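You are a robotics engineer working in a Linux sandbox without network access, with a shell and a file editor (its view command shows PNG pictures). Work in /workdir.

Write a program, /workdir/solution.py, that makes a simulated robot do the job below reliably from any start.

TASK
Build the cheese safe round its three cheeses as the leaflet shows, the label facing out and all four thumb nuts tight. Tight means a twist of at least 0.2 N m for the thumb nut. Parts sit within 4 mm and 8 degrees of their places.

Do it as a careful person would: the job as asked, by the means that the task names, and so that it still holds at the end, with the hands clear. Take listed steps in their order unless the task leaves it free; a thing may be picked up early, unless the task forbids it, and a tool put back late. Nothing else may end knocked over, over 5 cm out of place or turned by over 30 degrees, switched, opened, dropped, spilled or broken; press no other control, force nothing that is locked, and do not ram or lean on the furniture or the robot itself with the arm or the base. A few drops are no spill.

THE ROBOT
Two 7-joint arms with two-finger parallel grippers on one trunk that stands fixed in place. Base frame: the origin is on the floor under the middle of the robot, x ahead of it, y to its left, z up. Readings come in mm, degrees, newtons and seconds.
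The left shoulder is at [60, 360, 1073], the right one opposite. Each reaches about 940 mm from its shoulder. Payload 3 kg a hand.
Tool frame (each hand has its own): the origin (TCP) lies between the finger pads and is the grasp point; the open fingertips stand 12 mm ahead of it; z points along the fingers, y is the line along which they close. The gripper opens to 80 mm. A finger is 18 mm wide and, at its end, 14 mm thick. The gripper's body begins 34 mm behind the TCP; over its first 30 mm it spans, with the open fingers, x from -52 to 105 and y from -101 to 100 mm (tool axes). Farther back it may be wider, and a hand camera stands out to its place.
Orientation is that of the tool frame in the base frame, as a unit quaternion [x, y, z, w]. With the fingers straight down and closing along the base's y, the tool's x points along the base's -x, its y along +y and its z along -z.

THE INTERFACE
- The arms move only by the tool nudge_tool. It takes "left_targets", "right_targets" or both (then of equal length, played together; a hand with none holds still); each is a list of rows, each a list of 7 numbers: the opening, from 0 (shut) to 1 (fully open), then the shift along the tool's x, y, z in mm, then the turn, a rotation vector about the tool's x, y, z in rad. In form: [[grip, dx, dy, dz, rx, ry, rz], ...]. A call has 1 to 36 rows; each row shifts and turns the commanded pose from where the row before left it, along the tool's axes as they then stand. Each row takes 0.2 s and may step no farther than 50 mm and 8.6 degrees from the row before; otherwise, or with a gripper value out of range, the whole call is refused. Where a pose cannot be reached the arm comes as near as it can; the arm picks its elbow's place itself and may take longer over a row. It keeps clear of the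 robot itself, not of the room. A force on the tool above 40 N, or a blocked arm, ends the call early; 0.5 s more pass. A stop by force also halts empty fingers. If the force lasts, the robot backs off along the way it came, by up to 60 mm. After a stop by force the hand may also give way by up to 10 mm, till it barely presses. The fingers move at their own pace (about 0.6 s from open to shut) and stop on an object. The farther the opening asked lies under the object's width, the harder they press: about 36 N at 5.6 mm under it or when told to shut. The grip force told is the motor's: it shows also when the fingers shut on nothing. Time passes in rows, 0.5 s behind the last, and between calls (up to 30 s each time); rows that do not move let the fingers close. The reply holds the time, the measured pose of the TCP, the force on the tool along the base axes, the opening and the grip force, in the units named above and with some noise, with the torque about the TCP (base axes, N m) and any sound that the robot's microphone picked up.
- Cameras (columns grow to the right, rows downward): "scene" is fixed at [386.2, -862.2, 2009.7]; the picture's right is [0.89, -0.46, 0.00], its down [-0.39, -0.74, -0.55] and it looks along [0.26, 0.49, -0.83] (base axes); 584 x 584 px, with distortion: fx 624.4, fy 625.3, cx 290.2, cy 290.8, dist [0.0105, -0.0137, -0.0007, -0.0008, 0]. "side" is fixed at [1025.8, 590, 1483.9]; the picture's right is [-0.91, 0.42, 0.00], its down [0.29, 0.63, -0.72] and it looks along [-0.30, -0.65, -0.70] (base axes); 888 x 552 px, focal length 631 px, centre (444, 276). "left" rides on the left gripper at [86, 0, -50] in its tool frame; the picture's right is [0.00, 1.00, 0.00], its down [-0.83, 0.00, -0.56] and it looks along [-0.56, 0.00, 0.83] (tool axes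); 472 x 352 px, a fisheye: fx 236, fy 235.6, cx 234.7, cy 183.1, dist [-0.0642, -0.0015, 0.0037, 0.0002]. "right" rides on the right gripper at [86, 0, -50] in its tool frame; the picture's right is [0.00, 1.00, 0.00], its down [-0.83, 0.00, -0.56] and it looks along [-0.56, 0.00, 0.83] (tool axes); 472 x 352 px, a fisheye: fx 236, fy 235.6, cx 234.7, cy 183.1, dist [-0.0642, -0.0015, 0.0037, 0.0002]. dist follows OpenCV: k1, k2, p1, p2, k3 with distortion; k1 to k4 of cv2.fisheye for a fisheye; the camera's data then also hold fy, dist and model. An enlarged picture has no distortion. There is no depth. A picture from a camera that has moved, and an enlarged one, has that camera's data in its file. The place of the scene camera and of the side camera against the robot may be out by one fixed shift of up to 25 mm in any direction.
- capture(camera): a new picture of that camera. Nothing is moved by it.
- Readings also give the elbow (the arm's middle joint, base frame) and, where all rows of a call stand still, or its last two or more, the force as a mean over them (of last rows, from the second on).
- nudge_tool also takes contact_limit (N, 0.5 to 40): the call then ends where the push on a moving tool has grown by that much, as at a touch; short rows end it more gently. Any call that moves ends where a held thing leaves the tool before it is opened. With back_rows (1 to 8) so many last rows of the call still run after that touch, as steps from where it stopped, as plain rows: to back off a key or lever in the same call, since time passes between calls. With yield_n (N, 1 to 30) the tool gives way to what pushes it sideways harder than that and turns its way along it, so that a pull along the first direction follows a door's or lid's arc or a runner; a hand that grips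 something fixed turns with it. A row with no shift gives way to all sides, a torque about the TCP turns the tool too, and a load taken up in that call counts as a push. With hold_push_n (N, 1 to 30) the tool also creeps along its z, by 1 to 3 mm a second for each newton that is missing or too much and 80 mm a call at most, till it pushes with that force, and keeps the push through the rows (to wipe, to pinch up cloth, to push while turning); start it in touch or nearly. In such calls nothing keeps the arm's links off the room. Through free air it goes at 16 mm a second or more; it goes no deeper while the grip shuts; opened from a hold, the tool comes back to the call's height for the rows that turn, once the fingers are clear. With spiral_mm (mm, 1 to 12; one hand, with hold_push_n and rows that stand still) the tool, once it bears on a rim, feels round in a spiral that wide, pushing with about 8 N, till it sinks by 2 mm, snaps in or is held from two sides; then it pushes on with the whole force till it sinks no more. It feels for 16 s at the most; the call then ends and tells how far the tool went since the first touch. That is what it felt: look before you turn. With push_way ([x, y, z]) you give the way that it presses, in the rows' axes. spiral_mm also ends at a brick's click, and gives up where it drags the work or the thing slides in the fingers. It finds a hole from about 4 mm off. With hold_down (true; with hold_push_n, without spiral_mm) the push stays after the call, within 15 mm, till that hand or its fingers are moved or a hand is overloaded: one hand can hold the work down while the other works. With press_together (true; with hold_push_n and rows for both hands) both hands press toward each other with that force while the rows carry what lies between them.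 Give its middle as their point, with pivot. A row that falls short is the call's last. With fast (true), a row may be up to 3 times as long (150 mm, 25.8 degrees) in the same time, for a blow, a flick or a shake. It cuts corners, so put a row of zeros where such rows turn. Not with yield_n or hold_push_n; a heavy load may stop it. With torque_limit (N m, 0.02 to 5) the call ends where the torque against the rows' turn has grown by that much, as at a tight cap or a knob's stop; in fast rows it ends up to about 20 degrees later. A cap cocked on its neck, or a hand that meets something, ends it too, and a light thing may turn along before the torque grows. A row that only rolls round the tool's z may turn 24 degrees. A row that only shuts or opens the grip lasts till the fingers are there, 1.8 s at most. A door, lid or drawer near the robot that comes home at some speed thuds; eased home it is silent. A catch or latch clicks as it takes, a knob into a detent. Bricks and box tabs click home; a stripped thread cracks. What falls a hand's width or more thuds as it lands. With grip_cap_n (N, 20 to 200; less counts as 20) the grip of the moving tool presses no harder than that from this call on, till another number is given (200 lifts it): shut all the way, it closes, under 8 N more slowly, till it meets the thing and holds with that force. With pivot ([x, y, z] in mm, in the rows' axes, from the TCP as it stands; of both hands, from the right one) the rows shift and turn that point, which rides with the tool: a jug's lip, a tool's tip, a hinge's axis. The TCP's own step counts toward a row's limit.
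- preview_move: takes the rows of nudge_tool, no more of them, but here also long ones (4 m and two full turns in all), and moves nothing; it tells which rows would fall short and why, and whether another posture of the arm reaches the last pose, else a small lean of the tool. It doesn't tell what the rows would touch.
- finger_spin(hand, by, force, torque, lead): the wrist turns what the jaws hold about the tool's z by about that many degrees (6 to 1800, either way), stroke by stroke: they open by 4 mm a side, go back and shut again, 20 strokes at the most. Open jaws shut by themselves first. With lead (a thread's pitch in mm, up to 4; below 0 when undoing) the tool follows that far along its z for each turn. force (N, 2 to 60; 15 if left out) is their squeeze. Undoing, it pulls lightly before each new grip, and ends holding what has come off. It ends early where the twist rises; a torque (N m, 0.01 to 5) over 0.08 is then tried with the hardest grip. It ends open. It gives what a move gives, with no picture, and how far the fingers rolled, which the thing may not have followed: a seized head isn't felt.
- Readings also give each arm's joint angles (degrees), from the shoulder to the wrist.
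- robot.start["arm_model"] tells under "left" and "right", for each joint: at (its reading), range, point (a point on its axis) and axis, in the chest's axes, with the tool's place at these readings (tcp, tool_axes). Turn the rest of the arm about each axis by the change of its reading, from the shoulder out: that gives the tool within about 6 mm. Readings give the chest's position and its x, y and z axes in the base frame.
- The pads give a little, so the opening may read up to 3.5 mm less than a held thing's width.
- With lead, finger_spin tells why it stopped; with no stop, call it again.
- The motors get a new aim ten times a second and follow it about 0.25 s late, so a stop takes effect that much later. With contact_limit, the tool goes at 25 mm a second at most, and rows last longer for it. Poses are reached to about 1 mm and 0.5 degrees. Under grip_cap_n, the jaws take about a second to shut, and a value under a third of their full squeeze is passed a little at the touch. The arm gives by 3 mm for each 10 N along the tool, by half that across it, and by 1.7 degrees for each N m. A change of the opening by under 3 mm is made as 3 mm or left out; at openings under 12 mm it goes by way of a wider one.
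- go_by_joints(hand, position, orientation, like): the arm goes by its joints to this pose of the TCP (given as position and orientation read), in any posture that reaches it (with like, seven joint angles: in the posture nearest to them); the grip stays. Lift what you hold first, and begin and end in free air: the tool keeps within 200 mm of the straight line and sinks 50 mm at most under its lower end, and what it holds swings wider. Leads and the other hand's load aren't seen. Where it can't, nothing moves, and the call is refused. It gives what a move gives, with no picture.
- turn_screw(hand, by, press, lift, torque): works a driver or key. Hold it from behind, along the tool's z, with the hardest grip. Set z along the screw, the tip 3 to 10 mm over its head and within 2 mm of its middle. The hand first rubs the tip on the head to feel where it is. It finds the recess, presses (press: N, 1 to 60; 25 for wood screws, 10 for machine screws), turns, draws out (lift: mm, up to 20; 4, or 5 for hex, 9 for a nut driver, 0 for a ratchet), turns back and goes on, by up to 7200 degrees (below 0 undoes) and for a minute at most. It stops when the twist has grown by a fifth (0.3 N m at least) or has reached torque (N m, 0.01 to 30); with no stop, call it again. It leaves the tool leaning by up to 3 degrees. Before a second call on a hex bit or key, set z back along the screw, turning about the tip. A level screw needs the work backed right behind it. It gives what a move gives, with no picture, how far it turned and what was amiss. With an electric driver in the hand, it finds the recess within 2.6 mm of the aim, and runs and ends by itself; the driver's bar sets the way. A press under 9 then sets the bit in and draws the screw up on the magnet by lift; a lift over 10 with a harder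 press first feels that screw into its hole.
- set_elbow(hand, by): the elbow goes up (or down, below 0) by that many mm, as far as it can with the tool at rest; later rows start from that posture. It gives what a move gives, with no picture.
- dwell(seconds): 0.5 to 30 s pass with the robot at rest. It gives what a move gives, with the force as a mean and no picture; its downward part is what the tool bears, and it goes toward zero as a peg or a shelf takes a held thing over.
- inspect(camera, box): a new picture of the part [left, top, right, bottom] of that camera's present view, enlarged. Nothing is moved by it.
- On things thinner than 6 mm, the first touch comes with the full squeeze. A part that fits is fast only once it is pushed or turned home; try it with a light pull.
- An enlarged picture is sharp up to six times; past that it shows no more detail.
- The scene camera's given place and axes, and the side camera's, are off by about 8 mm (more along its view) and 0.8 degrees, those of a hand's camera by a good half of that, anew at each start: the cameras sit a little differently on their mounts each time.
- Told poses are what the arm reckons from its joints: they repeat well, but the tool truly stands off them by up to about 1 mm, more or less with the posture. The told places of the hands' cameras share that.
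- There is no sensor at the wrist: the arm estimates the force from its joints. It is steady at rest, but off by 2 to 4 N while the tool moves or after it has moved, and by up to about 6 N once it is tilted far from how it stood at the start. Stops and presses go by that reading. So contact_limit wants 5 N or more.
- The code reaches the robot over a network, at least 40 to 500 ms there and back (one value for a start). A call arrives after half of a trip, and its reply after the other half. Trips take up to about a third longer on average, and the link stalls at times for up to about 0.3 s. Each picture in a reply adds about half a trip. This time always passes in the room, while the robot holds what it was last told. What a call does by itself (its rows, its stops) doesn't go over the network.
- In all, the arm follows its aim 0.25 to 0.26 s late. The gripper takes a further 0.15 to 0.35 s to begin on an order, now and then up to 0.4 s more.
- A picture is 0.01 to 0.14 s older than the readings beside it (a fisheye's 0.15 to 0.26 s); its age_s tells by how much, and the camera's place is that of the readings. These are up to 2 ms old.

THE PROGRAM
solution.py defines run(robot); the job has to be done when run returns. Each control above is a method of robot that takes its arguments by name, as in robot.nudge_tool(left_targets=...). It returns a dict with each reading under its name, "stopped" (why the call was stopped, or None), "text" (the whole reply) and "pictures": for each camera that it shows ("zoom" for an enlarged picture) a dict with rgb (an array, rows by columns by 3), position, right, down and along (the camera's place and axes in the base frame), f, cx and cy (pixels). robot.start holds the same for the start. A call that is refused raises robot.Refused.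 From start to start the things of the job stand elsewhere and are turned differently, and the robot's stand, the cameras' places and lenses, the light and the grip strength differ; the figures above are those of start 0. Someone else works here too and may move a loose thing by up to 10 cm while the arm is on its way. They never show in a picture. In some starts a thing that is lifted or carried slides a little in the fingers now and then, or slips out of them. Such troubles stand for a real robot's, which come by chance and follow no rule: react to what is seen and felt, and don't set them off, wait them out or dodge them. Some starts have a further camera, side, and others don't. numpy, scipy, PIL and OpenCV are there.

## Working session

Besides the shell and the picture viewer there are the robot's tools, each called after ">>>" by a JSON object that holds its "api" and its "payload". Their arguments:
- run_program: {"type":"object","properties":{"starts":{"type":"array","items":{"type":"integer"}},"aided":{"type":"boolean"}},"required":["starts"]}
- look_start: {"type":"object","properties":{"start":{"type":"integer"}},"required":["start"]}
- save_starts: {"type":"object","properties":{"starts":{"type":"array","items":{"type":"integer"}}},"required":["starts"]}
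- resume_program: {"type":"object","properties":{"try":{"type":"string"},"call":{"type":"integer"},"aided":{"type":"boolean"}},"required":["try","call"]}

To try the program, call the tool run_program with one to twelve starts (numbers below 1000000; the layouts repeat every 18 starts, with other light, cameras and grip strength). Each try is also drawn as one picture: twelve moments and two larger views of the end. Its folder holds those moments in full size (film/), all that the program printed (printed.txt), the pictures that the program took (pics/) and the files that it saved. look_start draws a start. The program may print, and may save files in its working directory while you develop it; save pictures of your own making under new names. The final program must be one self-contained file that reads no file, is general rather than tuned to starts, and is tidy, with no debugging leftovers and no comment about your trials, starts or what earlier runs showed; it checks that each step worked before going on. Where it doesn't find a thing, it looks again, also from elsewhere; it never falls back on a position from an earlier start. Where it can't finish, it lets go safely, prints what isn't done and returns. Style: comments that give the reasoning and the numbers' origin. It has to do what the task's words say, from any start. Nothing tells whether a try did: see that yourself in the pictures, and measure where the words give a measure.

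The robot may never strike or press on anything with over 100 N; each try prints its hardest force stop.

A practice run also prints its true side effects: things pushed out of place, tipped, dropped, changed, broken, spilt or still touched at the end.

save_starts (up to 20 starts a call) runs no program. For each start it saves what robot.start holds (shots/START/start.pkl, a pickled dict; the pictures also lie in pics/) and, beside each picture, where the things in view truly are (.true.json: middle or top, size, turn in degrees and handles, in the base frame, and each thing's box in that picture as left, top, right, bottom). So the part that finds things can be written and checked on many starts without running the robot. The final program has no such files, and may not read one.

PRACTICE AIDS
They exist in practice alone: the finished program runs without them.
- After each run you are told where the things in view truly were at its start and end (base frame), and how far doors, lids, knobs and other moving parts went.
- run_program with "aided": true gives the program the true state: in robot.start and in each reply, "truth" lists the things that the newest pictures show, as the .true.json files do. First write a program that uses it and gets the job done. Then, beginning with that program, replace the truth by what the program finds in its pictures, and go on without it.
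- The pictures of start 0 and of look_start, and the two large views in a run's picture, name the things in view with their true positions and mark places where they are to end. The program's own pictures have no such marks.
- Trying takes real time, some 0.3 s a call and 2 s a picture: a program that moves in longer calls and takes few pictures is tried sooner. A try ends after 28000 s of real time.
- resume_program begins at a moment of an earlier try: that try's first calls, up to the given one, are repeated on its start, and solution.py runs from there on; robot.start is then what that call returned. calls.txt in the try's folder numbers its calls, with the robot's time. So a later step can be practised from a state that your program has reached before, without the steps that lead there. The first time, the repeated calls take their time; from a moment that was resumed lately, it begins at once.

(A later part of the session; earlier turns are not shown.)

```bash
cd /workdir; cat dev/bench.py
```

```text
# ----------------------------------------------------------------------------
# The bench: what stands where, and moving among it
# ----------------------------------------------------------------------------

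class Failure(Exception):
    """The job cannot go on."""


def nearest_box(points, boxes, most):
    """The least distance from the points to the boxes, below 0 if one lies inside, `most` at most."""
    points = points[((points > boxes[:, 0].min(0) - most) & (points < boxes[:, 1].max(0) + most)).all(1)]
    outside = np.maximum(boxes[:, 0] - points[:, None], points[:, None] - boxes[:, 1])
    return (np.linalg.norm(np.maximum(outside, 0), axis=2) + np.minimum(outside.max(2), 0)).min(initial=most)


def clearance(tool, opening, cloud, held=None):
    """How near the hand, and what it holds, come to the cloud's points (up to 25 mm)."""
    least = nearest_box(apply(inverse(tool), cloud), hand_boxes(opening), 25.0)
    if held:
        least = nearest_box(apply(inverse(tool @ held.pose), cloud), held.shape.bulk, least)
    return least


def raised(pose, height):
    return shift(z=height) @ pose


def freedom(part):
    if part.hand:
        return GRIPPED if len(part.shape.boxes) else SUNK if part.kind == "nut" else GRIPPED_ROUND
    return STANDING if len(part.shape.boxes) else STANDING_ROUND


def attitudes(part):
    """The ways in which a part may rest, over a pose on the table: as high as it was, or on what else may bear it."""
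    kind, now = part.kind, part.place[2] - TABLE
    others = [STAND_FLOOR] if "panel" in kind else [SLATE_TOP] if "cheese" in kind else []
    return [shift(z=now)] + [shift(z=height) for height in [0, *others] if abs(height - now) > 2]


# Stances (x, y, z, yaw) of the left and right hand for a look round the table.
# They are high above everything, and far enough apart in yaw to tell a shift
# of the camera on its hand from a shift of what it sees.
LOOK_ROUND = [((590, 250, 1080, 180), (610, -260, 1080, 180)),
              ((660, -20, 1020, 180), (740, -330, 1010, 110)),
              ((720, 90, 1010, 90), (680, -480, 1010, 180)),
              ((720, 330, 1010, 110), (760, -330, 1010, 270))]


class Grip:
    """A way to hold a part: the tool's pose in the part's frame, the part's width
    there, and how far the fingertips go down beside it."""

    def __init__(self, pose, width, depth, hover=45.0, drawback=0.0, settled=None, shut=0.0):
        self.pose, self.width, self.depth, self.hover, self.drawback = pose, width, depth, hover, drawback
        self.opening, self.shut = width + 13, shut
        self.settled = pose if settled is None else settled     # once the pads have lined the part up


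class Bench(Rig):
    def __init__(self, robot):
        super().__init__(robot)
        self.parts = []
        self.in_work = None     # the part that was taken last

    def other(self, arm):
        return self.left if arm is self.right else self.right

    def all_of(self, *kinds):
        return [part for part in self.parts if part.kind in kinds]

    @property
    def base(self):
        return self.all_of("base")[0]

    def built(self):
        return [part for part in self.parts if part.seat is not None]

    def pose_of(self, part):
        return getattr(self, part.hand).pose @ part.pose if part.hand else part.pose

    def in_room(self, arm=None):
        """The parts that stand free, and the one that this arm holds."""
        return [part for part in self.parts if part.hand in (None, arm and arm.name)]

    def cloud(self, without=()):
        """Points on all that stands free; the one on the floor is there for an empty table."""
        return np.vstack([np.zeros(3)] + [apply(p.pose, p.shape.skin) for p in self.in_room() if p not in without])

    def overlaps(self, part):
        points = apply(inverse(part.pose), self.cloud([part, *self.all_of("stand")]))
        return nearest_box(points, part.shape.bulk, 1.0) < -2.5

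    # -- looking

    def best_views(self, part, views, count=3):
        """The views that show the part largest."""
        def size(view):
            seen = apply(view.seen_pose(part), part.shape.skin[::5])
            return (view.shows(seen) * view.lens["f"] ** 0.5 / np.linalg.norm(seen, axis=1) ** 2).sum()
        return sorted(views, key=size)[-count:]

    def find(self, kind, views, count=1, area=TABLE_AREA, attitude=np.eye(4)):
        """Up to `count` parts of this kind that aren't known yet; they join the known ones."""
        found = []
        for pose in candidates(views, SHAPES[kind], *area, count + 8, attitude):
            part = Part(kind, pose)
            if len(found) == count or self.overlaps(part):
                continue
            sigma = freedom(part) if tilt_of(attitude) < 1 else LYING
            reach = 14 if "panel" in kind else 6     # a panel's top says little about where it ends
            support = fit(self.best_views(part, views), {part: sigma}, self.in_room(), reach)[part]
            if support > 0.4 and not self.overlaps(part):
                found.append(part)
                self.parts.append(part)
        return found

    def look(self, arm, parts, spots=None, reach=6.0, freedoms=()):
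        """Enlarge each of the parts (or the given spots) and fit their poses.
        Returns the parts that are not there; their poses stay as they were."""
        spots = spots or [apply(self.pose_of(part), part.shape.skin) for part in parts]
        views = [view for view in (self.enlarged(arm, spot, reach + 4) for spot in spots) if view]
        before = {part: part.pose for part in parts}
        for part in parts:
            if not part.hand and tilt_of(part.pose) < 1:
                part.pose = placed(*part.place, yaw_of(part.pose))
        support = fit(views, {part: freedom(part) for part in parts} | dict(freedoms), self.in_room(arm), reach)
        missing = [part for part in parts if support[part] < 0.45]
        for part in missing:
            part.pose = before[part]
        return missing

    # -- moving

    def way(self, arm, goal, cloud):
        """Straight there if that is clear, else up, across and down, no higher than need be."""
        def clear(poses):
            return all(clearance(pose, arm.opening, cloud, arm.held) > 12 for pose in poses)

        if gap(arm.pose, goal)[0] < 15 or clear(arm.route([goal], 12, 8)):
            return [goal]
        for height in max(arm.aim[2, 3], goal[2, 3]) + np.arange(0, 330, 15):
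            up, down = arm.climb(arm.aim, height), arm.climb(goal, height)[::-1]
            if height > 1130 or clear(arm.route([up[-1], down[0]], 12, 8)[len(arm.route([up[-1]], 12, 8)) - 1:]):
                break
        return up[1:] + down

    def travel(self, arm, goal, opening=None, make_room=True):
        """Go there over whatever stands between, while the other arm gets out of the way."""
        if opening is not None:
            arm.opening = opening
        goals, other = {arm: goal}, self.other(arm)
        if make_room and not other.held and gap(other.pose, other.rest)[0] > 20:
            goals[other] = other.rest
        cloud = self.cloud()
        self.move({mover: self.way(mover, aim, cloud) for mover, aim in goals.items()}, settle=1)

    def feel(self, arm, goal, limit=7.0, step=5.0):
        """Go slowly to the goal and stop at a touch. Returns how far before the goal that came, 0 if none did.
        The stop comes 0.25 s late, which adds about 4 N for each mm of a step: short steps where a touch is likely."""
        stopped = self.play({arm: arm.rows([goal], step) + arm.still(1)}, contact_limit=limit)
        if stopped and "as much as was asked" not in stopped:
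            raise Mishap(stopped)
        return gap(arm.pose, goal)[0] if stopped else 0.0

    def ease_posture(self, arm):
        """Passing near the upright, the upper arm winds up bit by bit; unwind it before a joint meets its end."""
        if abs(arm.joints[2]) > 45 and not arm.held:
            self.travel(arm, arm.rest)
            goal = arm.within_reach(raised(arm.rest, 40))
            try:
                arm.read(self.robot.go_by_joints(
                    hand=arm.name, position=goal[:3, 3].tolist(), like=[-15, 12, 0, 113, 0, 55, -15],
                    orientation=Rotation.from_matrix(goal[:3, :3]).as_quat().tolist()))
            except self.robot.Refused:
                print(f"The {arm.name} arm keeps its posture.")

    def set_opening(self, arm, opening):
        arm.opening = opening
        self.play({arm: arm.still(1)})

    # -- taking and leaving

    def best_grip(self, arm, part, grips):
        """The grip with most room for the fingers and least turn of the wrist; None if none will do."""
        cloud, best, least = self.cloud([part]), None, np.inf
        for grip in grips:
            tool = part.pose @ grip.pose
            if arm.reaches(tool) and grip.drawback < least:
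                room = clearance(tool, grip.opening, cloud)
                cost = grip.drawback + 40 / max(room, 0.1) + abs(arm.twist(tool)) / 90
                if room > 1.5 and cost < least:
                    best, least = grip, cost
        return best

    def approach(self, arm, part, grips):
        """Look at the part from just above it, again if it isn't where it was; then
        bring the open fingers round it. Returns the grip, or None if this arm has none."""
        for _ in range(5):
            grip = self.best_grip(arm, part, grips)
            if grip is None:
                return None
            self.travel(arm, part.pose @ grip.pose @ shift(z=-grip.hover), grip.opening)
            before = part.pose
            if self.look(arm, [part]):
                self.search(part)
            elif gap(before, part.pose)[0] < 8 and self.best_grip(arm, part, [grip]):
                self.reach_round(arm, part.pose @ grip.pose, grip)
                return grip
        raise Mishap(f"the {part.kind} can't be made out from close by")

    def reach_round(self, arm, goal, grip):
        self.move({arm: [goal @ shift(z=-grip.depth - 5)]})
        if self.feel(arm, goal) > 2.5:
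            self.move({arm: [goal @ shift(z=-grip.hover)]})
            raise Mishap("the fingers met something on their way round a part")

    def close_on(self, arm, part, grip):
        """Shut the fingers and check by their opening that the part is between them."""
        self.set_opening(arm, grip.shut)
        if not arm.pinches(grip):
            width = arm.width
            self.set_opening(arm, grip.opening)
            self.move({arm: [arm.pose @ shift(z=-grip.hover)]})
            raise Mishap(f"the fingers stopped at {width:.0f} mm, not on the {part.kind}")
        # The pads line the part up across them; along them it stays where it was.
        off = to_step(inverse(arm.pose) @ part.pose @ grip.pose) * (1, 0, 1, 0, 1, 0)
        part.pose, part.hand = from_step(off) @ inverse(grip.settled), arm.name
        arm.held, arm.grip = part, grip

    def take(self, arm, part, grips):
        grip = self.approach(arm, part, grips)
        if grip:
            self.in_work, part.home = part, part.pose if part.home is None else part.home
            self.close_on(arm, part, grip)
        return grip

    def leave(self, arm):
        """From now on the held part counts as standing where it is."""
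        part, arm.held = arm.held, None
        part.pose, part.hand = arm.pose @ part.pose, None

    def let_go(self, arm):
        if arm.held:
            self.leave(arm)
        self.set_opening(arm, arm.grip.opening)
        self.move({arm: [arm.aim @ shift(z=-arm.grip.hover)]}, settle=1)

    def lift(self, arm, height):
        self.move({arm: [arm.within_reach(raised(arm.aim, height))]}, step=20)

    def tool_for(self, arm, pose, height=0.0):
        """Where the tool has to be for the held part to be this high over a pose."""
        return raised(pose, height) @ inverse(arm.held.pose)

    def put_down(self, arm, pose):
        """Stand the held part on the table."""
        part = arm.held
        self.travel(arm, self.tool_for(arm, pose, 25))
        self.check_hold(arm)
        self.move({arm: [self.tool_for(arm, pose, 5)]})
        self.feel(arm, self.tool_for(arm, pose, -0.7), step=2.0)
        self.let_go(arm)
        part.pose = part.home = pose
        if self.look(arm, [part]):
            self.search(part)

    def view_of_held(self, arm):
        return self.enlarged(arm, apply(self.pose_of(arm.held), arm.held.shape.skin), 16)

    def check_hold(self, arm, sigma=None):
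        """See how the part sits in the fingers now. Returns by how many degrees it has swung."""
        part, before = arm.held, arm.held.pose
        if fit_held(self.view_of_held(arm), part, freedom(part) if sigma is None else sigma, self.in_room(arm)) < 0.45:
            part.pose = before
            raise Mishap(f"the {part.kind} doesn't sit in the fingers as it did")
        return gap(before, part.pose)[1]

    def against_table(self, arm, tool):
        """The pose nearest to this one from which the camera sees bare table behind the held
        part's foot: wood doesn't show against wood. The lines of sight lean by 27 degrees."""
        backdrop = apply(tool, lattice((-140, -30, 0), (0, 30, 0), 20))[:, :2]
        things = cKDTree(self.cloud()[:, :2])
        for offset in sorted(lattice((-200, -200), (260, 400), 20), key=np.linalg.norm):
            pose, points = shift(*offset) @ tool, backdrop + offset
            on_table = ((points > TABLE_AREA[0]) & (points < TABLE_AREA[1])).all()
            if on_table and things.query(points)[0].min() > 18 and arm.is_at_ease(pose):
                return pose
        return tool

    def free_spot(self, arm):
        """A place on the table for the held part that both arms reach, well clear of other things."""
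        spots = lattice((590, -220, TABLE), (760, 80, TABLE), 10)
        hover = spots + UP * (arm.grip.pose[2, 3] + 45)
        spare = np.minimum(self.left.spare_reach(hover), self.right.spare_reach(hover))
        room = cKDTree(self.cloud()[:, :2]).query(spots[:, :2])[0]
        spot = spots[np.argmax(np.where(spare > 15, np.minimum(room, 65) + spare / 100, -1))]
        return min((placed(*spot, yaw) for yaw in range(0, 360, 15)),
                   key=lambda pose: abs(arm.twist(self.tool_for(arm, pose))))

    # -- things that are not where they were

    def lookout(self, arm, pose):
        """A place to look from: higher with a load, and with an empty hand wide open, so that it hides least."""
        if not arm.held:
            arm.opening = 80.0
        return arm.within_reach(raised(pose, 60 if arm.held else 0), 20)

    def views_round(self, place):
        """Three pictures of a place from high above, by the nearer arm."""
        arm = min(self.arms, key=lambda arm: np.linalg.norm(place - arm.shoulder))
        views = []
        for twist in (-100, 0, 100):
            self.travel(arm, self.lookout(arm, tool_pose(*place[:2], 1010, arm.easy_yaw(place) + twist) @ shift(50)))
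            views.append(self.picture(arm))
        return views

    def look_from(self, stances):
        cloud = self.cloud()
        self.move({arm: self.way(arm, self.lookout(arm, tool_pose(*stance)), cloud)
                   for arm, stance in zip(self.arms, stances)}, settle=2)
        return [self.picture(arm) for arm in self.arms]

    def views_of_table(self):
        return [view for stances in LOOK_ROUND for view in self.look_from(stances)]

    def search(self, part):
        """Look round the part's last place, then over the whole table."""
        place, views, known = part.place.copy(), [], self.parts
        safe = [self.base, *self.built()]
        gone = safe if part in safe else [part]     # these are no longer known to be in the way
        for more, area in ((lambda: self.views_round(place), (place[:2] - 140, place[:2] + 140)),
                           (self.views_of_table, TABLE_AREA)):
            views += more()
            self.parts = [other for other in known if other not in gone]
            found = next(filter(None, (self.find(part.kind, views, 1, area, a) for a in attitudes(part))), None)
            self.parts = known
            if found:
                part.pose = nearest_turn(found[0].pose, yaw_of(part.pose), part.shape.period)
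                return
        raise Failure(f"the {part.kind} is not to be found")

    def withdraw(self, arm):
        """Rise gently until the hand and its load are clear of everything."""
        cloud, height = self.cloud(), 0
        while height < 200 and clearance(raised(arm.aim, height), arm.opening, cloud, arm.held) < 12:
            height += 5
        for _ in range(3 if height else 0):
            goal = arm.within_reach(raised(arm.aim, height))
            height = self.feel(arm, goal, limit=12.0)
            if height < 3:
                return

    def recover(self):
        """After a mishap: get clear, and look for whatever has left the fingers."""
        self.play({arm: arm.still(2) for arm in self.arms})
        lost = []
        for arm in self.arms:
            if arm.held and not arm.pinches(arm.grip):
                lost.append(arm.held)
                self.leave(arm)
                lost[-1].pose = placed(*lost[-1].place[:2], TABLE, yaw_of(lost[-1].pose))
            if not arm.held and arm.grip and arm.opening < arm.grip.opening:
                self.set_opening(arm, arm.grip.opening)
            self.withdraw(arm)
        for part in lost:
            self.search(part)

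    def stand_down(self):
        """Put back whatever is still held, by feel, and take the hands away."""
        for arm in self.arms:
            with suppress(Mishap, self.robot.Refused):
                if arm.held:
                    self.withdraw(arm)
                    spot = arm.held.home
                    if not arm.reaches(self.tool_for(arm, spot)):
                        spot = self.free_spot(arm)
                    self.travel(arm, self.tool_for(arm, spot, 35), make_room=False)
                    self.feel(arm, self.tool_for(arm, spot, -10), step=2.0)
                    self.leave(arm)
                self.set_opening(arm, max(arm.opening, arm.width + 13 if arm.squeeze > 2 else 0))
                self.withdraw(arm)
                self.travel(arm, arm.rest, make_room=False)
```

```bash
cd /workdir; sed -n 1,360p dev/builder.py
```

```text
# ----------------------------------------------------------------------------
# Grips
# ----------------------------------------------------------------------------

NUT_HOLD = 15.0     # the TCP's height over a nut's underside


def roof_grips():
    """By the handle. Where the arm is too short for that the hand leans; the light roof turns with the pads."""
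    return [Grip(tool_pose(0, 0, 27, yaw, 0, lean), 16, 19, hover=70, drawback=abs(lean),
                 settled=tool_pose(0, 0, 27, yaw))
            for lean in (0, 3, -3, 6, -6, 9, -9, 12, -12) for yaw in (0, 180)]


def rim_grips():
    """One finger in the base's recess, one outside its long edge. Off the middle,
    away from the camera's side, so that the camera clears the rod."""
    return [Grip(tool_pose(-side * along, 69.7 * edge, 27.5, 90 - 90 * side), 46.6, 5, hover=60)
            for along in (15, 22, 30) for side in (-1, 1) for edge in (-1, 1)]


def rack_grips():
    """By an end bar, 11 mm towards the camera, so that the rod passes between the hand's body and the camera."""
    return [Grip(tool_pose(82 * end, 11 * side, 25.5, 90 * side), 8, 15, hover=70)
            for end in (-1, 1) for side in (-1, 1)]


def cheese_grips(kind):
    """Low down, where the cone is nearly upright too, and a little towards the rack's
    middle, which keeps the hand's body off the rods. A cheese is round, so the
    hand may come from any side; squarely across the slate is best."""
    height, width = {"goat cheese": (15, 44.8), "washed cheese": (16, 44), "ashed cheese": (17, 42)}[kind]
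    depth = SHAPES[kind].high[2] - height + 12
    return [Grip(turn("z", about) @ tool_pose(-3 * np.sign(CHEESES[kind]), 0, height, yaw), width, depth,
                 hover=depth + 25, drawback=abs(about) / 10, shut=width - 3.5)
            for about in range(-90, 90, 15) for yaw in (0, 180)]


def post_grips():
    """At the very top, so that the hand's body stays 4 mm over the rod when the post is home."""
    return [Grip(tool_pose(0, 0, POST_HEIGHT - 8, yaw), 26, 20) for yaw in (0, 90, 180, 270)]


def corner_grips(panel):
    """A top corner, with the hand tilted back in the panel's plane. That reaches
    farther, and leaves the top rail free for the other hand."""
    half = panel.shape.high[0]
    return [Grip(tool_pose(end * (half - inward), 0, PANEL_HEIGHT - 0.8 * inward, 90 - 90 * end, -tilt), 6,
                 1.3 * inward + 12, drawback=(12 - inward) + abs(tilt - 45) / 5)
            for end in (-1, 1) for inward in (12, 9, 6) for tilt in (35, 45, 55, 65)]


def rail_grip(panel, end):
    """The top rail, upright, so near one end that the camera looks down on that end's face."""
    return Grip(tool_pose(end * (panel.shape.high[0] - 42), 0, PANEL_HEIGHT - 8, 90 - 90 * end), 6, 20)


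def nut_grips():
    """The fingertips end 3 mm over the nut's underside. It has no front, so its own x is taken along the tool's."""
    return [Grip(tool_pose(0, 0, NUT_HOLD, yaw), 25, 15, settled=tool_pose(0, 0, NUT_HOLD, 0))
            for yaw in range(0, 360, 15)]


# ----------------------------------------------------------------------------
# Sliding the base
# ----------------------------------------------------------------------------

def slide_route(start, obstacles, grip, arm, goal_cost):
    """The base's poses on the cheapest way to a good goal, on a lattice of 10 mm
    and 5 degrees. goal_cost takes a function that carries a point of the base to
    all poses of the lattice, and their yaws."""
    low, high = np.array(TABLE_AREA)
    free = np.pad(np.ones((high - low) // 2, np.uint8), 1)

    def cells(points):
        return tuple(np.moveaxis(((points[..., :2] - low) / 2 + 1).astype(int).clip(0, np.array(free.shape) - 1), -1, 0))

    free[cells(obstacles)] = 0
    room_map = 2 * cv2.distanceTransform(free, cv2.DIST_L2, 5)
    steps = np.stack(np.meshgrid(np.arange(-30, 11), np.arange(-55, 11), np.arange(-9, 10), indexing="ij"), -1)
    x, y, yaws = np.moveaxis(steps * (10, 10, 5) + (*start[:2, 3], yaw_of(start)), -1, 0)
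    cos, sin = np.cos(np.radians(yaws)), np.sin(np.radians(yaws))

    def carried(point):
        return np.stack([x + cos * point[0] - sin * point[1], y + sin * point[0] + cos * point[1],
                         np.full(x.shape, TABLE + point[2])], -1)

    fingers = apply(grip.pose, corners((-9, -grip.opening / 2 - 14, 0), (9, grip.opening / 2 + 14, 0)))
    outline = np.vstack([along_edges(rectangle(118, 93, 0), 12)[0], corners((-118, -93, 0), (118, 93, 0)), fingers])
    room = np.min([room_map[cells(carried(point))] for point in outline], 0)
    toll = np.where((room > 3) & (arm.spare_reach(carried(grip.pose[:3, 3])) > 6), 1 + 150 / room.clip(3) ** 2, np.inf)
    number = np.arange(toll.size).reshape(toll.shape)
    first = number[(steps == 0).all(-1)][0]
    toll.flat[first] = 1
    inner = np.argwhere(np.isfinite(toll))
    links = []
    for move in lattice((-1, -1, -1), (1, 1, 1), 1).astype(int):
        a, b = tuple(inner.T), tuple((inner + move).clip(0, np.array(toll.shape) - 1).T)
        links.append(np.column_stack([number[a], number[b], 10 * np.linalg.norm(move) * toll[b]]))
    links = np.vstack(links)
    links = links[np.isfinite(links[:, 2]) & (links[:, 0] != links[:, 1])]
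    graph = coo_matrix((links[:, 2], links[:, :2].T.astype(int)), shape=(toll.size,) * 2)
    cost, before = dijkstra(graph, indices=first, return_predecessors=True)
    cost = cost + np.where(room > 8, goal_cost(carried, yaws), np.inf).ravel()
    if not np.isfinite(cost.min()):
        raise Failure("there is no way to slide the base to where the arm can work on it")
    route = [cost.argmin()]
    while route[-1] != first:
        route.append(before[route[-1]])
    return [placed(x.flat[i], y.flat[i], TABLE, yaws.flat[i]) for i in route[::-1]]


# ----------------------------------------------------------------------------
# The job
# ----------------------------------------------------------------------------

CHEESES = {"goat cheese": -52, "ashed cheese": 0, "washed cheese": 52}     # along the rack, as the leaflet shows
PANELS = ("labelled panel", "long panel", "short panel")
# Each panel with the rods that it stands between. The front is the base's -y side.
WALLS = [("long panel", ((-95, 70), (95, 70))), ("short panel", ((95, -70), (95, 70))),
         ("short panel", ((-95, -70), (-95, 70))), ("labelled panel", ((-95, -70), (95, -70)))]
HAND_OVER = (610, -20, TABLE + 50)      # where the left hand holds a panel out for the right one
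POST_YAWS = {(-95, -70): 0, (95, -70): 90, (95, 70): 180, (-95, 70): 270}     # both grooves face along the walls

# All fits have about 1 mm of play. Where a part lands on a rim, these steps to the side are tried in turn.
SIDESTEPS = [(0, 0), (0, 0), (0.7, 0.7), (-0.7, -0.7), (0.7, -0.7), (-0.7, 0.7), (1.3, 0), (-1.3, 0), (0, 1.3), (0, -1.3)]
GROOVE_STEPS = [0, 0, 1.2, -1.2, 0.5, -0.5, 2.3, -2.3]

# A panel goes in one corner at a time. Each stage names the corner that it tests (0 near, 1 far) and its
# poses: the near corner's distance from its groove's floor, its depth, and how much higher the far corner is.
# Backing the near end against its groove's floor gives the far corner all of the play.
ENTRY = [(0, [(2.5, 4, 10)]), (1, [(-0.2, 4, 7), (-0.3, 7, 1.5)]), (1, [(0.3, 15, 0.5)])]

PITCH = 1.0         # of the rods' M6 thread
STROKE = 280.0      # what the wrist can turn through, with 15 degrees to spare at each end
TIGHT = 0.4         # twice the twist that is asked for, as the arm's reading of it is only good to 0.1 N m


class Builder(Bench):
    def __init__(self, robot):
        super().__init__(robot)
        self.surveys = 0
        self.label_side = -1    # the sign of y on the labelled panel's outer face

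    def steps(self):
        steps = [("look round", self.survey), ("clear the roof out of the way", self.park_roof),
                 ("bring the base within reach", self.fetch_base), ("rack", self.fit_rack),
                 ("slide the base to the work place", self.slide_to_work)]
        steps += [(kind, partial(self.set_cheese, kind)) for kind in CHEESES]
        steps += [(f"post {i + 1}", partial(self.set_post, rod)) for i, rod in enumerate(RODS)]
        steps += [(kind, partial(self.set_panel, kind, rods)) for kind, rods in WALLS]
        steps += [("roof", self.set_roof)]
        steps += [(f"nut {i + 1}", partial(self.set_nut, rod)) for i, rod in enumerate(RODS)]
        return steps

    def carry_out(self, step):
        """A step takes up from wherever its part is, so after a mishap it can simply be begun again."""
        for attempt in range(6):
            try:
                if attempt:
                    self.recover()
                for arm in self.arms:
                    self.ease_posture(arm)
                return step()
            except Mishap as mishap:
                print(f"Starting the step again: {mishap}.")
        raise Failure("it went wrong six times")

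    def follow(self, leader):
        """The base and what is built on it go together: where one of them is tells where all are."""
        if leader.seat is not None:
            pose = leader.pose @ inverse(leader.seat)
            self.base.pose = placed(*pose[:3, 3], yaw_of(pose))
        for part in self.built():
            part.pose = self.base.pose @ part.seat

    # -- what is where

    def survey(self):
        """Each new attempt looks from other places."""
        self.parts, views, sightings = [], [], []
        jog = np.array([-8, 30, 0, 10]) * (-1) ** self.surveys * ((self.surveys + 1) // 2)
        self.surveys += 1
        for arm in self.arms:
            arm.camera.mount = nominal_mount()
        for stances in LOOK_ROUND:
            views += self.look_from(np.array(stances) + jog)
            if not self.parts:
                for view in views:
                    learn_table_tone(view)
                for kind in ("base", "roof"):
                    poses = candidates(views[1:], SHAPES[kind], *TABLE_AREA, 1)
                    if not poses:
                        raise Mishap(f"the {kind} is not to be seen")
                    self.parts.append(Part(kind, nearest_turn(poses[0], -90, 180)))
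            for view in views[-2:]:
                for part in self.parts:
                    seen = apply(view.seen_pose(part), part.shape.points)
                    if view.shows(seen).mean() > 0.7 and np.linalg.norm(seen, axis=1).mean() < 520:
                        arm = getattr(self, view.camera.hand)
                        sightings.append(sighting(self.enlarged(arm, apply(part.pose, part.shape.points), 15), part))
        cameras = [trace.view.camera for trace in calibrate(filter(None, sightings))]
        if min(cameras.count(arm.camera) for arm in self.arms) < 2:
            raise Mishap("too little was seen to tell how the cameras sit")
        for kind, count, foot in [("rack", 1, 0), ("slate", 1, 0), *[(cheese, 1, SLATE_TOP) for cheese in CHEESES],
                                  ("post", 4, 0), ("nut", 4, 0), ("labelled panel", 1, STAND_FLOOR),
                                  ("long panel", 1, STAND_FLOOR)]:
            if len(self.find(kind, views, count, attitude=shift(z=foot))) < count:
                raise Mishap(f"a {kind} is not to be seen")
        # The short panels, half hidden, stand in the stand's two inner slots; each is looked at again before use.
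        first, last = self.all_of(*PANELS)
        last.pose = nearest_turn(last.pose, yaw_of(first.pose), 180)
        self.parts += [Part("short panel", between(first.pose, last.pose, share)) for share in (1 / 3, 2 / 3)]
        for cheese in self.all_of(*CHEESES):
            cheese.pose = nearest_turn(placed(*cheese.place, yaw_of(self.all_of("slate")[0].pose)), -90, 180)
        self.parts += [Part("stand", panel.pose @ shift(z=-STAND_FLOOR)) for panel in self.all_of(*PANELS)]

    # -- step 1: the base, where the right arm reaches all four rods

    def park_roof(self):
        """The base has to pass where the roof lies. The roof waits at the table's
        right end, crosswise, with its middle 60 mm inside the edge."""
        arm = self.right
        roof = self.fetch("roof", roof_grips())
        self.lift(arm, 15)
        cloud = self.cloud()
        spots = [placed(x, TABLE_AREA[0][1] + 60, TABLE, yaw) for x in range(680, 780, 30) for yaw in (0, 180)]
        self.put_down(arm, max(spots, key=lambda spot: clearance(self.tool_for(arm, spot), 16, cloud, roof)
                               - abs(arm.twist(self.tool_for(arm, spot))) / 5))

    def slide_base(self, grip, goal_cost):
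        """With the fingers shut on the base or its rack."""
        arm, base = self.right, self.base
        route = slide_route(base.pose, self.cloud([base, *self.built()]), grip, arm, goal_cost)
        hold = inverse(base.pose) @ arm.aim
        try:
            self.move({arm: [pose @ hold for pose in route[::-2][::-1]]}, step=30, settle=1)
        finally:
            base.pose = arm.pose @ inverse(hold)
            base.pose = placed(*base.place[:2], TABLE, yaw_of(base.pose))
            self.follow(base)

    def rack_seat_grips(self, spare):
        """The rack's grips that the arm can also keep at the base."""
        return [grip for grip in rack_grips()
                if self.right.reaches(self.base.pose @ shift(z=FLOOR) @ grip.pose, spare)]

    def fetch_base(self):
        arm, base = self.right, self.base

        def goal_cost(carried, yaws):
            spare = np.max([arm.spare_reach(carried(grip.pose[:3, 3])) for grip in rack_grips()], 0)
            return np.where(spare > 35, 0, np.inf)

        for _ in range(3):
            if self.rack_seat_grips(20):
                return
            grip = self.take(arm, base, rim_grips())
            if not grip:
                raise Failure("the base is out of reach")
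            self.leave(arm)
            self.slide_base(grip, goal_cost)
            self.let_go(arm)
            self.check_base(arm)
        raise Failure("the base doesn't come along")

    # -- setting parts in

    def loose(self, kind):
        return [part for part in self.all_of(kind) if part.seat is None]

    def on_base(self, part):
        return (np.abs(apply(inverse(self.base.pose), self.pose_of(part)[:3, 3])[:2]) < self.base.shape.high[:2]).all()

    def check_base(self, arm):
        """See where the base is now; under the roof it is hidden, and the roof tells instead."""
        self.base.pose = placed(*self.base.place[:2], TABLE, yaw_of(self.base.pose))
        self.follow(self.base)
        board = next((part for part in self.built() if part.kind == "roof"), self.base)
        lost = self.look(arm, [board]) and self.look(arm, [board], reach=18)
        if lost:
            self.search(board)
        self.follow(board)
        if lost:
            raise Mishap("the base wasn't where it had been")

    def fetch(self, kind, grips):
        """Get a part of this kind into the right hand, and clear of what bore it.
        The left hand passes on, over the table, what lies too far."""
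        for _ in range(5):
            if self.left.held:
                self.put_down(self.left, self.free_spot(self.left))
            arm = self.right
            if not arm.held:
                parts = [self.in_work] if self.in_work in self.loose(kind) else self.loose(kind)
                choices = [(arm, part) for arm in (self.right, self.left) for part in parts
                           if self.best_grip(arm, part, grips)]
                if not choices:
                    raise Failure(f"no {kind} can be taken where it stands")
                arm, part = choices[0]
                if not self.take(arm, part, grips):
                    continue
            if self.on_base(arm.held):
                self.withdraw(arm)
            self.lift(arm, 15)
            if arm is self.right:
                return arm.held
        raise Mishap(f"no {kind} came to hand")

    def bring_over(self, seat, height, see_hold=True, see_base=True):
        """Hold the part `height` mm over its seat, by pictures of how it sits in the fingers and of the base."""
        arm = self.right
        for _ in range(3):
            before = self.tool_for(arm, self.base.pose @ seat, height)
            self.travel(arm, before)
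            if see_hold:
                self.check_hold(arm)
            if see_base:
                self.check_base(arm)
            distance, angle = gap(before, self.tool_for(arm, self.base.pose @ seat, height))
            if distance < 3 and angle < 2:
                return

    def lower(self, goal):
        """Slide the held part down its guides. A stop may be no more than a rub, so it gets three tries."""
        arm = self.right
        for _ in range(3):
            if self.feel(arm, goal) < 2.5:
                return
            self.lift(arm, 3)
        raise Mishap(f"the {arm.held.kind} sticks on its way down")

    def ease_in(self, target, above, below, may_swing):
        """Lower the held part from `above` to `below` mm over the target. Where it lands on a rim
        instead, the hand feels that or the part swings in the fingers: try again a little to the side.
        Returns the target as it was met."""
        arm = self.right
        for sidestep in SIDESTEPS:
            aim = target @ shift(*sidestep)
            self.move({arm: [self.tool_for(arm, aim, above)]}, settle=1)
            touched, hold = self.feel(arm, self.tool_for(arm, aim, below), 6.0, 1.5) > 4, arm.held.pose
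            swung = may_swing and not touched and self.check_hold(arm, SWUNG) > 1.5
            arm.held.pose = hold
            if not touched and not swung:
                return aim
            self.lift(arm, above - below + 8 if may_swing else 3)
            if may_swing:
                self.check_hold(arm)
        raise Mishap(f"the {arm.held.kind} doesn't go in")

    def see_seated(self, part, seat, viewpoint):
        """See that the part has stayed in its seat; from a second side, if in doubt.
        Along the line of sight a picture is good to about 1.5 mm."""
        arm = self.right
        for pose in (viewpoint, raised(viewpoint, 110) @ turn("z", 50 * np.sign(arm.twist(viewpoint)))):
            if gap(arm.aim, pose)[0] > 1:
                self.travel(arm, arm.within_reach(pose))
            part.pose = self.base.pose @ seat
```

```bash
cd /workdir; sed -n 360,700p dev/builder.py
```

```text
            part.pose = self.base.pose @ seat
            missing = self.look(arm, [part], freedoms={part: SEATED if len(part.shape.boxes) else STANDING_ROUND})
            distance, angle = gap(part.pose, self.base.pose @ seat)
            if not missing and distance < 3.5 and angle < 5:
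                return
            if part.kind != "roof":     # which hides the base
                self.check_base(arm)
        raise Mishap(f"the {part.kind} doesn't sit right")

    def release(self, seat):
        arm, part = self.right, self.right.held
        self.let_go(arm)
        self.see_seated(part, seat, arm.aim)
        part.seat = seat

    # -- step 2: the rack

    def fit_rack(self):
        arm, rack, seat = self.right, self.all_of("rack")[0], shift(z=FLOOR)
        if arm.held and not arm.reaches(self.tool_for(arm, self.base.pose @ seat)):
            self.put_down(arm, rack.home)       # the base has been moved
        if not arm.held:
            self.fetch_base()
            rack.pose = nearest_turn(rack.pose, yaw_of(self.base.pose), 180)
        self.fetch("rack", self.rack_seat_grips(15))
        self.bring_over(seat, ROD_TOP)
        self.move({arm: [self.tool_for(arm, self.base.pose @ seat, 19)]}, step=25, settle=1)
        self.check_hold(arm)
        self.check_base(arm)
        self.ease_in(self.base.pose @ seat, 9, -1, may_swing=True)
        self.release(seat)

    def slide_to_work(self):
        arm, rack = self.right, self.all_of("rack")[0]

        def spare_reach(carried):
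            return np.min([arm.spare_reach(carried((*rod, ROD_TOP + POST_HEIGHT))) for rod in RODS], 0)

        def goal_cost(carried, yaws):
            spare = spare_reach(carried)
            return np.where(spare > 25, 4 * np.abs(wrap(yaws + 90)) + 3 * np.maximum(80 - spare, 0), np.inf)

        grip = self.take(arm, rack, rack_grips())
        if not grip:
            raise Failure("the rack's bar is out of reach")
        self.leave(arm)
        self.follow(rack)
        self.slide_base(Grip(rack.seat @ grip.pose, grip.width, grip.depth), goal_cost)
        self.let_go(arm)
        self.lift(arm, 100)
        self.check_base(arm)
        if spare_reach(partial(apply, self.base.pose)) < 15:
            raise Mishap("the base hasn't come along")

    # -- step 3: the cheeses

    def set_cheese(self, kind):
        """Each keeps the turn that it had on the slate, as far as the rods leave the hand room for that."""
        arm = self.right
        self.fetch(kind, cheese_grips(kind))
        cloud = self.cloud()

        def cost(seat):
            tool = self.tool_for(arm, self.base.pose @ seat)
            cramped = clearance(tool, arm.grip.opening, cloud) < 1.5 or not arm.reaches(tool)
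            return abs(yaw_of(seat)) + 1000 * cramped

        seat = min((placed(CHEESES[kind], 0, FLOOR + SLAT_TOP, yaw) for yaw in range(-180, 180, 15)), key=cost)
        self.bring_over(seat, 20)
        self.move({arm: [self.tool_for(arm, self.base.pose @ seat, 5)]})
        self.feel(arm, self.tool_for(arm, self.base.pose @ seat, -0.5), 6.0, 1.5)
        self.release(seat)

    # -- step 4: the posts

    def set_post(self, rod):
        arm, seat, mouth = self.right, placed(*rod, FLOOR, POST_YAWS[rod]), ROD_TOP - FLOOR
        self.fetch("post", [grip for grip in post_grips() if abs(arm.twist(self.base.pose @ seat @ grip.pose)) < 135])
        self.travel(arm, self.against_table(arm, self.tool_for(arm, self.base.pose @ seat, mouth + 28)))
        self.check_hold(arm)
        self.bring_over(seat, mouth + 14, see_hold=False)
        target = self.ease_in(self.base.pose @ seat, mouth + 3, mouth - 6, may_swing=False)
        self.lower(self.tool_for(arm, target, 12))
        self.stir_in(self.base.pose @ seat)
        self.release(seat)

    def stir_in(self, target):
        """The socket has less play than the rod, so the post often lands on its rim, 6 mm high. Lightly
        pressed, and swung round its top by a degree, its foot goes round the rod until it drops in."""
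        arm = self.right
        for press in (0.6, 1.0, 0.3, 1.4, 0.6, 1.0):
            if self.feel(arm, self.tool_for(arm, target, -1.5), 6.0, 1.5) < 4:
                return
            pressed = self.tool_for(arm, target, self.pose_of(arm.held)[2, 3] - target[2, 3] - press)
            swings = [turn("z", way) @ turn("y", 1.0) @ turn("z", -way) for way in range(0, 540, 45)]
            self.move({arm: [pressed @ swing for swing in swings] + [pressed]})
        raise Mishap("the post doesn't go into its socket")

    # -- steps 5 and 6: the panels

    def hand_over(self, panel):
        """The left hand holds the panel out, far end to the right, just over the table;
        the right one looks at its face and at its end, and takes it by the top rail."""
        left, right = self.left, self.right
        end = -np.sign(left.grip.pose[0, 3])
        grip = rail_grip(panel, end)
        self.travel(left, self.tool_for(left, placed(*HAND_OVER, -90 * end)))
        self.leave(left)
        try:
            above = panel.pose @ grip.pose @ shift(z=-grip.hover)
            views = []
            for pose in (above @ shift(65, 25, -30) @ turn("z", 65), above):
                self.travel(right, pose, grip.opening, make_room=False)
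                views.append(self.enlarged(right, apply(panel.pose, panel.shape.skin), 10))
            if fit(views, {panel: HELD_OUT}, self.in_room(), 16, (3, 2, 1.2, 0.8, 0.6))[panel] < 0.4:
                raise Mishap(f"the {panel.kind} can't be made out in the left hand")
            if panel.kind == "labelled panel":
                self.label_side = label_side(views[0], panel)
            self.reach_round(right, panel.pose @ grip.pose, grip)
            self.close_on(right, panel, grip)
        except Mishap:
            panel.pose, panel.hand, left.held = inverse(left.pose) @ panel.pose, left.name, panel
            raise
        self.let_go(left)

    def fetch_panel(self, kind):
        """From the stand by way of the left hand; or out of its grooves again, if it didn't sit right."""
        left, right = self.left, self.right
        panel = self.in_work if self.in_work in self.loose(kind) else min(
            self.loose(kind), key=lambda part: np.linalg.norm(part.place - left.shoulder))
        if not panel.hand:
            arm, grips = (right, [rail_grip(panel, -1), rail_grip(panel, 1)]) if self.on_base(panel) else (
                left, corner_grips(panel))
            if not self.take(arm, panel, grips):
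                raise Failure(f"the {kind} can't be taken where it stands")
            self.feel(arm, raised(arm.aim, 32 if arm is left else 160), limit=10.0)
        if left.held:
            self.hand_over(panel)
        return panel

    def check_panel_hold(self):
        """Across the pads by its edges, between them by its end face. Returns that face as it looks now."""
        arm, panel = self.right, self.right.held
        view, before = self.view_of_held(arm), panel.pose
        fit([view], {panel: ACROSS_PADS}, reach=4)
        panel.pose = EndFace(view, panel).measured_pose()
        if panel.pose is None or fit([view], {panel: ACROSS_PADS}, reach=0)[panel] < 0.45:
            panel.pose = before
            raise Mishap(f"the {panel.kind} doesn't sit in the fingers as it did")
        return EndFace(view, panel)

    def wall(self, rods, seen=False):
        """A frame at the floor of the first rod's groove, level with the posts' tops, with x towards
        the other groove; on request from pictures, as each post has 1 mm of play on its rod."""
        arm = self.right
        tops = [Part("post top", self.base.pose @ placed(*rod, EAVES, POST_YAWS[rod])) for rod in rods]
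        for top in tops if seen else ():
            expected, view = top.pose, self.enlarged(arm, apply(top.pose, top.shape.skin), 8)
            if not view or fit([view], {top: IN_SOCKET}, [self.base, arm.held], 4)[top] < 0.7 or gap(expected, top.pose)[0] > 5:
                raise Mishap("a post's top can't be made out")
        near, far = (top.place + GROOVE * max(top.pose[:3, :2].T, key=lambda axis: axis @ (other.place - top.place))
                     for top, other in (tops, tops[::-1]))
        return placed(*near[:2], self.base.place[2] + EAVES, np.degrees(np.arctan2(*(far - near)[1::-1])))

    def tool_at_wall(self, wall, along, depth, rise=0.0, near=0.0, far=0.0):
        """Where the tool has to be for the held panel's lower corner on the camera's side to be `along` from
        its groove's floor and `depth` deep, the far corner `rise` higher, and the two `near` and `far` aside."""
        panel = self.right.held
        half, end = panel.shape.high[0], np.sign(panel.pose[0, 0])
        lie = turn("z", np.degrees((far - near) / (2 * half))) @ turn("y", -np.degrees(rise / (2 * half)))
        return wall @ shift(along, near, -depth) @ lie @ inverse(panel.pose @ placed(end * half, 0, 0, 90 + 90 * end))

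    def enter_grooves(self, rods, aside):
        """Returns the wall's frame and the sidesteps with which both corners went in."""
        arm, misses = self.right, [0, 0]
        while max(misses) < len(GROOVE_STEPS):
            # Right over its slot the panel would hide one of the posts, and the other would hide its foot.
            self.travel(arm, self.tool_at_wall(self.wall(rods), 1, -36, 0, aside, aside))
            face = self.check_panel_hold()
            self.check_base(arm)
            wall, sidesteps = self.wall(rods, seen=True), [GROOVE_STEPS[count] for count in misses]
            along, _, rise = ENTRY[0][1][0]
            self.move({arm: [self.tool_at_wall(wall, along, depth, rise, *sidesteps) for depth in (-36, -4)]}, settle=1)
            for corner, poses in ENTRY:
                # A corner that lands on a post swings the panel by 2 degrees or more; a rub, by a third of that.
                if any(self.feel(arm, self.tool_at_wall(wall, *pose, *sidesteps), 6.0, 1.5) > 1.5 for pose in poses) \
                        or EndFace(self.view_of_held(arm), arm.held).moved_since(face) > 0.5:
                    misses[corner] += 1
                    break
            else:
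                return wall, sidesteps
            self.feel(arm, raised(arm.aim, 50), limit=12.0)
        raise Mishap(f"the {arm.held.kind} doesn't find its grooves")

    def set_panel(self, kind, rods):
        arm, panel = self.right, self.fetch_panel(kind)
        middle = apply(self.base.pose, (*np.mean(rods, 0), DECK))
        outward = (middle - self.base.place) * (1, 1, 0)

        def drawback(rods):
            tool = self.tool_at_wall(self.wall(rods), 0, 0)
            label_inside = kind == "labelled panel" and self.label_side * (tool @ panel.pose)[:3, 1] @ outward < 0
            return abs(arm.twist(tool)) + 1000 * label_inside

        rods = min((rods, rods[::-1]), key=drawback)
        # The panel is measured beside its slot: outside, against the table, where the arm allows that.
        aside = 45 * np.sign(self.wall(rods)[:3, 1] @ outward)
        if not arm.is_at_ease(self.tool_at_wall(self.wall(rods), 1, -36, 0, aside, aside)):
            aside = -aside
        wall, sidesteps = self.enter_grooves(rods, aside)
        self.lower(self.tool_at_wall(wall, 0.8, EAVES - DECK - 4, 0, *sidesteps))
        if self.feel(arm, self.tool_at_wall(wall, 0.8, EAVES - DECK + 1, 0, *sidesteps), 6.0, 1.5) > 3.5:
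            raise Mishap(f"the {kind} doesn't reach the base")
        yaw = yaw_of(inverse(self.base.pose) @ self.pose_of(panel))
        seat = placed(*np.mean(rods, 0), DECK, 90 * round(yaw / 90))
        self.let_go(arm)
        heading = np.degrees(np.arctan2(outward[1], outward[0]))
        faces = [tool_pose(*middle[:2], TABLE + ROD_TOP + 40, heading + turned) for turned in (0, 30, -30, 50, -50)]
        self.see_seated(panel, seat, next(pose for pose in faces if abs(arm.twist(pose)) < 125))
        if kind == "labelled panel":
            self.label_side = label_side(self.enlarged(arm, apply(panel.pose, panel.shape.skin)), panel)
            if self.label_side * panel.pose[:3, 1] @ outward < 0:
                raise Mishap("the label faces inward")
        panel.seat = seat

    # -- step 7: the roof

    def set_roof(self):
        arm, seat, mouth = self.right, shift(z=EAVES), ROD_TOP - EAVES
        if arm.held or self.on_base(self.all_of("roof")[0]):
            self.put_down(arm, self.fetch("roof", roof_grips()).home)
        # The held roof hides everything, so the rods are looked at first, from where the hand will be.
        self.travel(arm, self.base.pose @ tool_pose(0, 0, ROD_TOP + 90, 0), 80)
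        self.check_base(arm)
        self.fetch("roof", roof_grips())
        seat = min((seat, seat @ turn("z", 180)),
                   key=lambda seat: abs(arm.twist(self.tool_for(arm, self.base.pose @ seat))))
        self.bring_over(seat, mouth + 14, see_base=False)
        target = self.ease_in(self.base.pose @ seat, mouth + 4, mouth - 8, may_swing=True)
        self.lower(self.tool_for(arm, target, 4))
        if self.feel(arm, self.tool_for(arm, target, -1.5), 6.0, 1.5) > 4:
            raise Mishap("the roof doesn't reach the posts")
        self.release(seat)

    # -- step 8: the nuts

    def is_on_rod(self, nut, rod):
        if nut not in self.loose("nut"):
            return False
        x, y, z = apply(inverse(self.base.pose), self.pose_of(nut)[:3, 3])
        return np.hypot(x - rod[0], y - rod[1]) < 8 and EAVES < z < ROD_TOP - 3

    def find_rod(self, rod):
        """Its tip, from two sides at right angles; the wrist ends wound back for the first stroke."""
        arm, tip = self.right, Part("rod end", self.base.pose @ shift(*rod, ROD_TOP))
        views = []
        for twist in (STROKE / 2 - 90, STROKE / 2):
            self.travel(arm, self.tool_for(arm, placed(*tip.place, arm.easy_yaw(tip.place) + twist), 22))
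            views.append(self.enlarged(arm, apply(tip.pose, tip.shape.skin), 10))
        if fit(views, {tip: STANDING_ROUND}, reach=5)[tip] < 0.5:
            raise Mishap("the rod's tip can't be made out")
        return placed(*tip.place, arm.easy_yaw(tip.place) + STROKE / 2)

    def start_nut(self, rod):
        """A nut slides 6 mm onto its rod before the thread takes. Set on the tip up to 2 mm off, it
        centres itself when it is turned under a light push."""
        arm = self.right
        for _ in range(3):
            nut = self.fetch("nut", nut_grips())
            place = apply(self.base.pose, (*rod, ROD_TOP))
            self.bring_over(placed(*rod, ROD_TOP, arm.easy_yaw(place) + STROKE / 2 - 90 - yaw_of(self.base.pose)), 22)
            if abs(nut.place[2] - NUT_HOLD) < 2:
                break
            self.put_down(arm, self.free_spot(arm))     # it has slid, and may hang askew
        else:
            raise Mishap("the nut keeps sliding in the fingers")
        tip = self.find_rod(rod)
        self.move({arm: [self.tool_for(arm, tip, 3)]}, settle=1)
        for way in (1, -1, 1):
            self.feel(arm, raised(arm.aim, tip[2, 3] - 7 - (arm.aim @ nut.pose)[2, 3]), 6.0, 1.2)
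            if self.pose_of(nut)[2, 3] < tip[2, 3] - 3.5:
                return nut
            self.play({arm: arm.rows([raised(arm.aim, -1.5)], 1.0) + arm.roll(way * STROKE)})
        raise Mishap("the nut doesn't go onto its rod")

    def stroke(self, nut, shut, torque, step):
        """Wind the wrist back with open fingers, shut them, and turn the nut, following it down its thread.
        Returns whether the twist has risen to `torque`."""
        arm = self.right
        rows = []
        if arm.twist(arm.aim) < 0:
            arm.opening = 33.0
            upright = tool_pose(*arm.aim[:2, 3], nut.place[2] + NUT_HOLD, yaw_of(arm.aim))
            rows = arm.still(1) + arm.rows([upright], 5.0) + arm.roll(arm.twist(arm.aim) - STROKE / 2)
        arm.opening = shut
        if self.play({arm: rows + arm.still(1)}) or not arm.pinches(arm.grip):
            raise Mishap("the nut isn't between the fingers")
        before, seated = arm.twist(arm.aim), self.base.place[2] + EAVES + ROOF
        lead = min(PITCH * (before + STROKE / 2) / 360, nut.place[2] - seated)
        rows = arm.rows([raised(arm.aim, -lead)], 1.0) + arm.roll(before + STROKE / 2, step)
        stopped = self.play({arm: rows}, torque_limit=torque)
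        if stopped and ("limit at" in stopped or "reach" in stopped):
            raise Mishap(stopped)
        sunk = PITCH * (before - arm.twist(arm.pose)) / 360
        nut.pose = shift(*arm.pose[:2, 3], max(nut.place[2] - sunk, seated))
        return bool(stopped)

    def set_nut(self, rod):
        arm, nut = self.right, self.in_work
        if self.is_on_rod(nut, rod) and not arm.held:
            self.take(arm, nut, nut_grips())
        if not (arm.held and self.is_on_rod(nut, rod)):
            nut = self.start_nut(rod)
        self.leave(arm)
        # Six turns bring it onto the roof. A quick stroke stops late, so it is made with
        # the lightest grip, which slips before it can harm the thread; the last are slow.
        for _ in range(11):
            if self.stroke(nut, 22.0, 0.25, 23.9):
                break
        if not any(self.stroke(nut, 0.0, TIGHT, 4.0) for _ in range(3)):
            raise Mishap("the nut doesn't come tight")
        self.let_go(arm)
        self.check_base(arm)
        seat = shift(*rod, EAVES + ROOF)
        self.see_seated(nut, seat, arm.aim)
        nut.seat = seat


def run(robot):
    builder = Builder(robot)
    steps = builder.steps()
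    for number, (name, step) in enumerate(steps):
        try:
            builder.carry_out(step)
        except Exception as error:      # whatever it was, nothing may stay in the hands
            print(f"Giving up at '{name}': {error}. Not done: {', '.join(name for name, _ in steps[number:])}.")
            break
    else:
        print("The cheese safe is built.")
    builder.stand_down()
```

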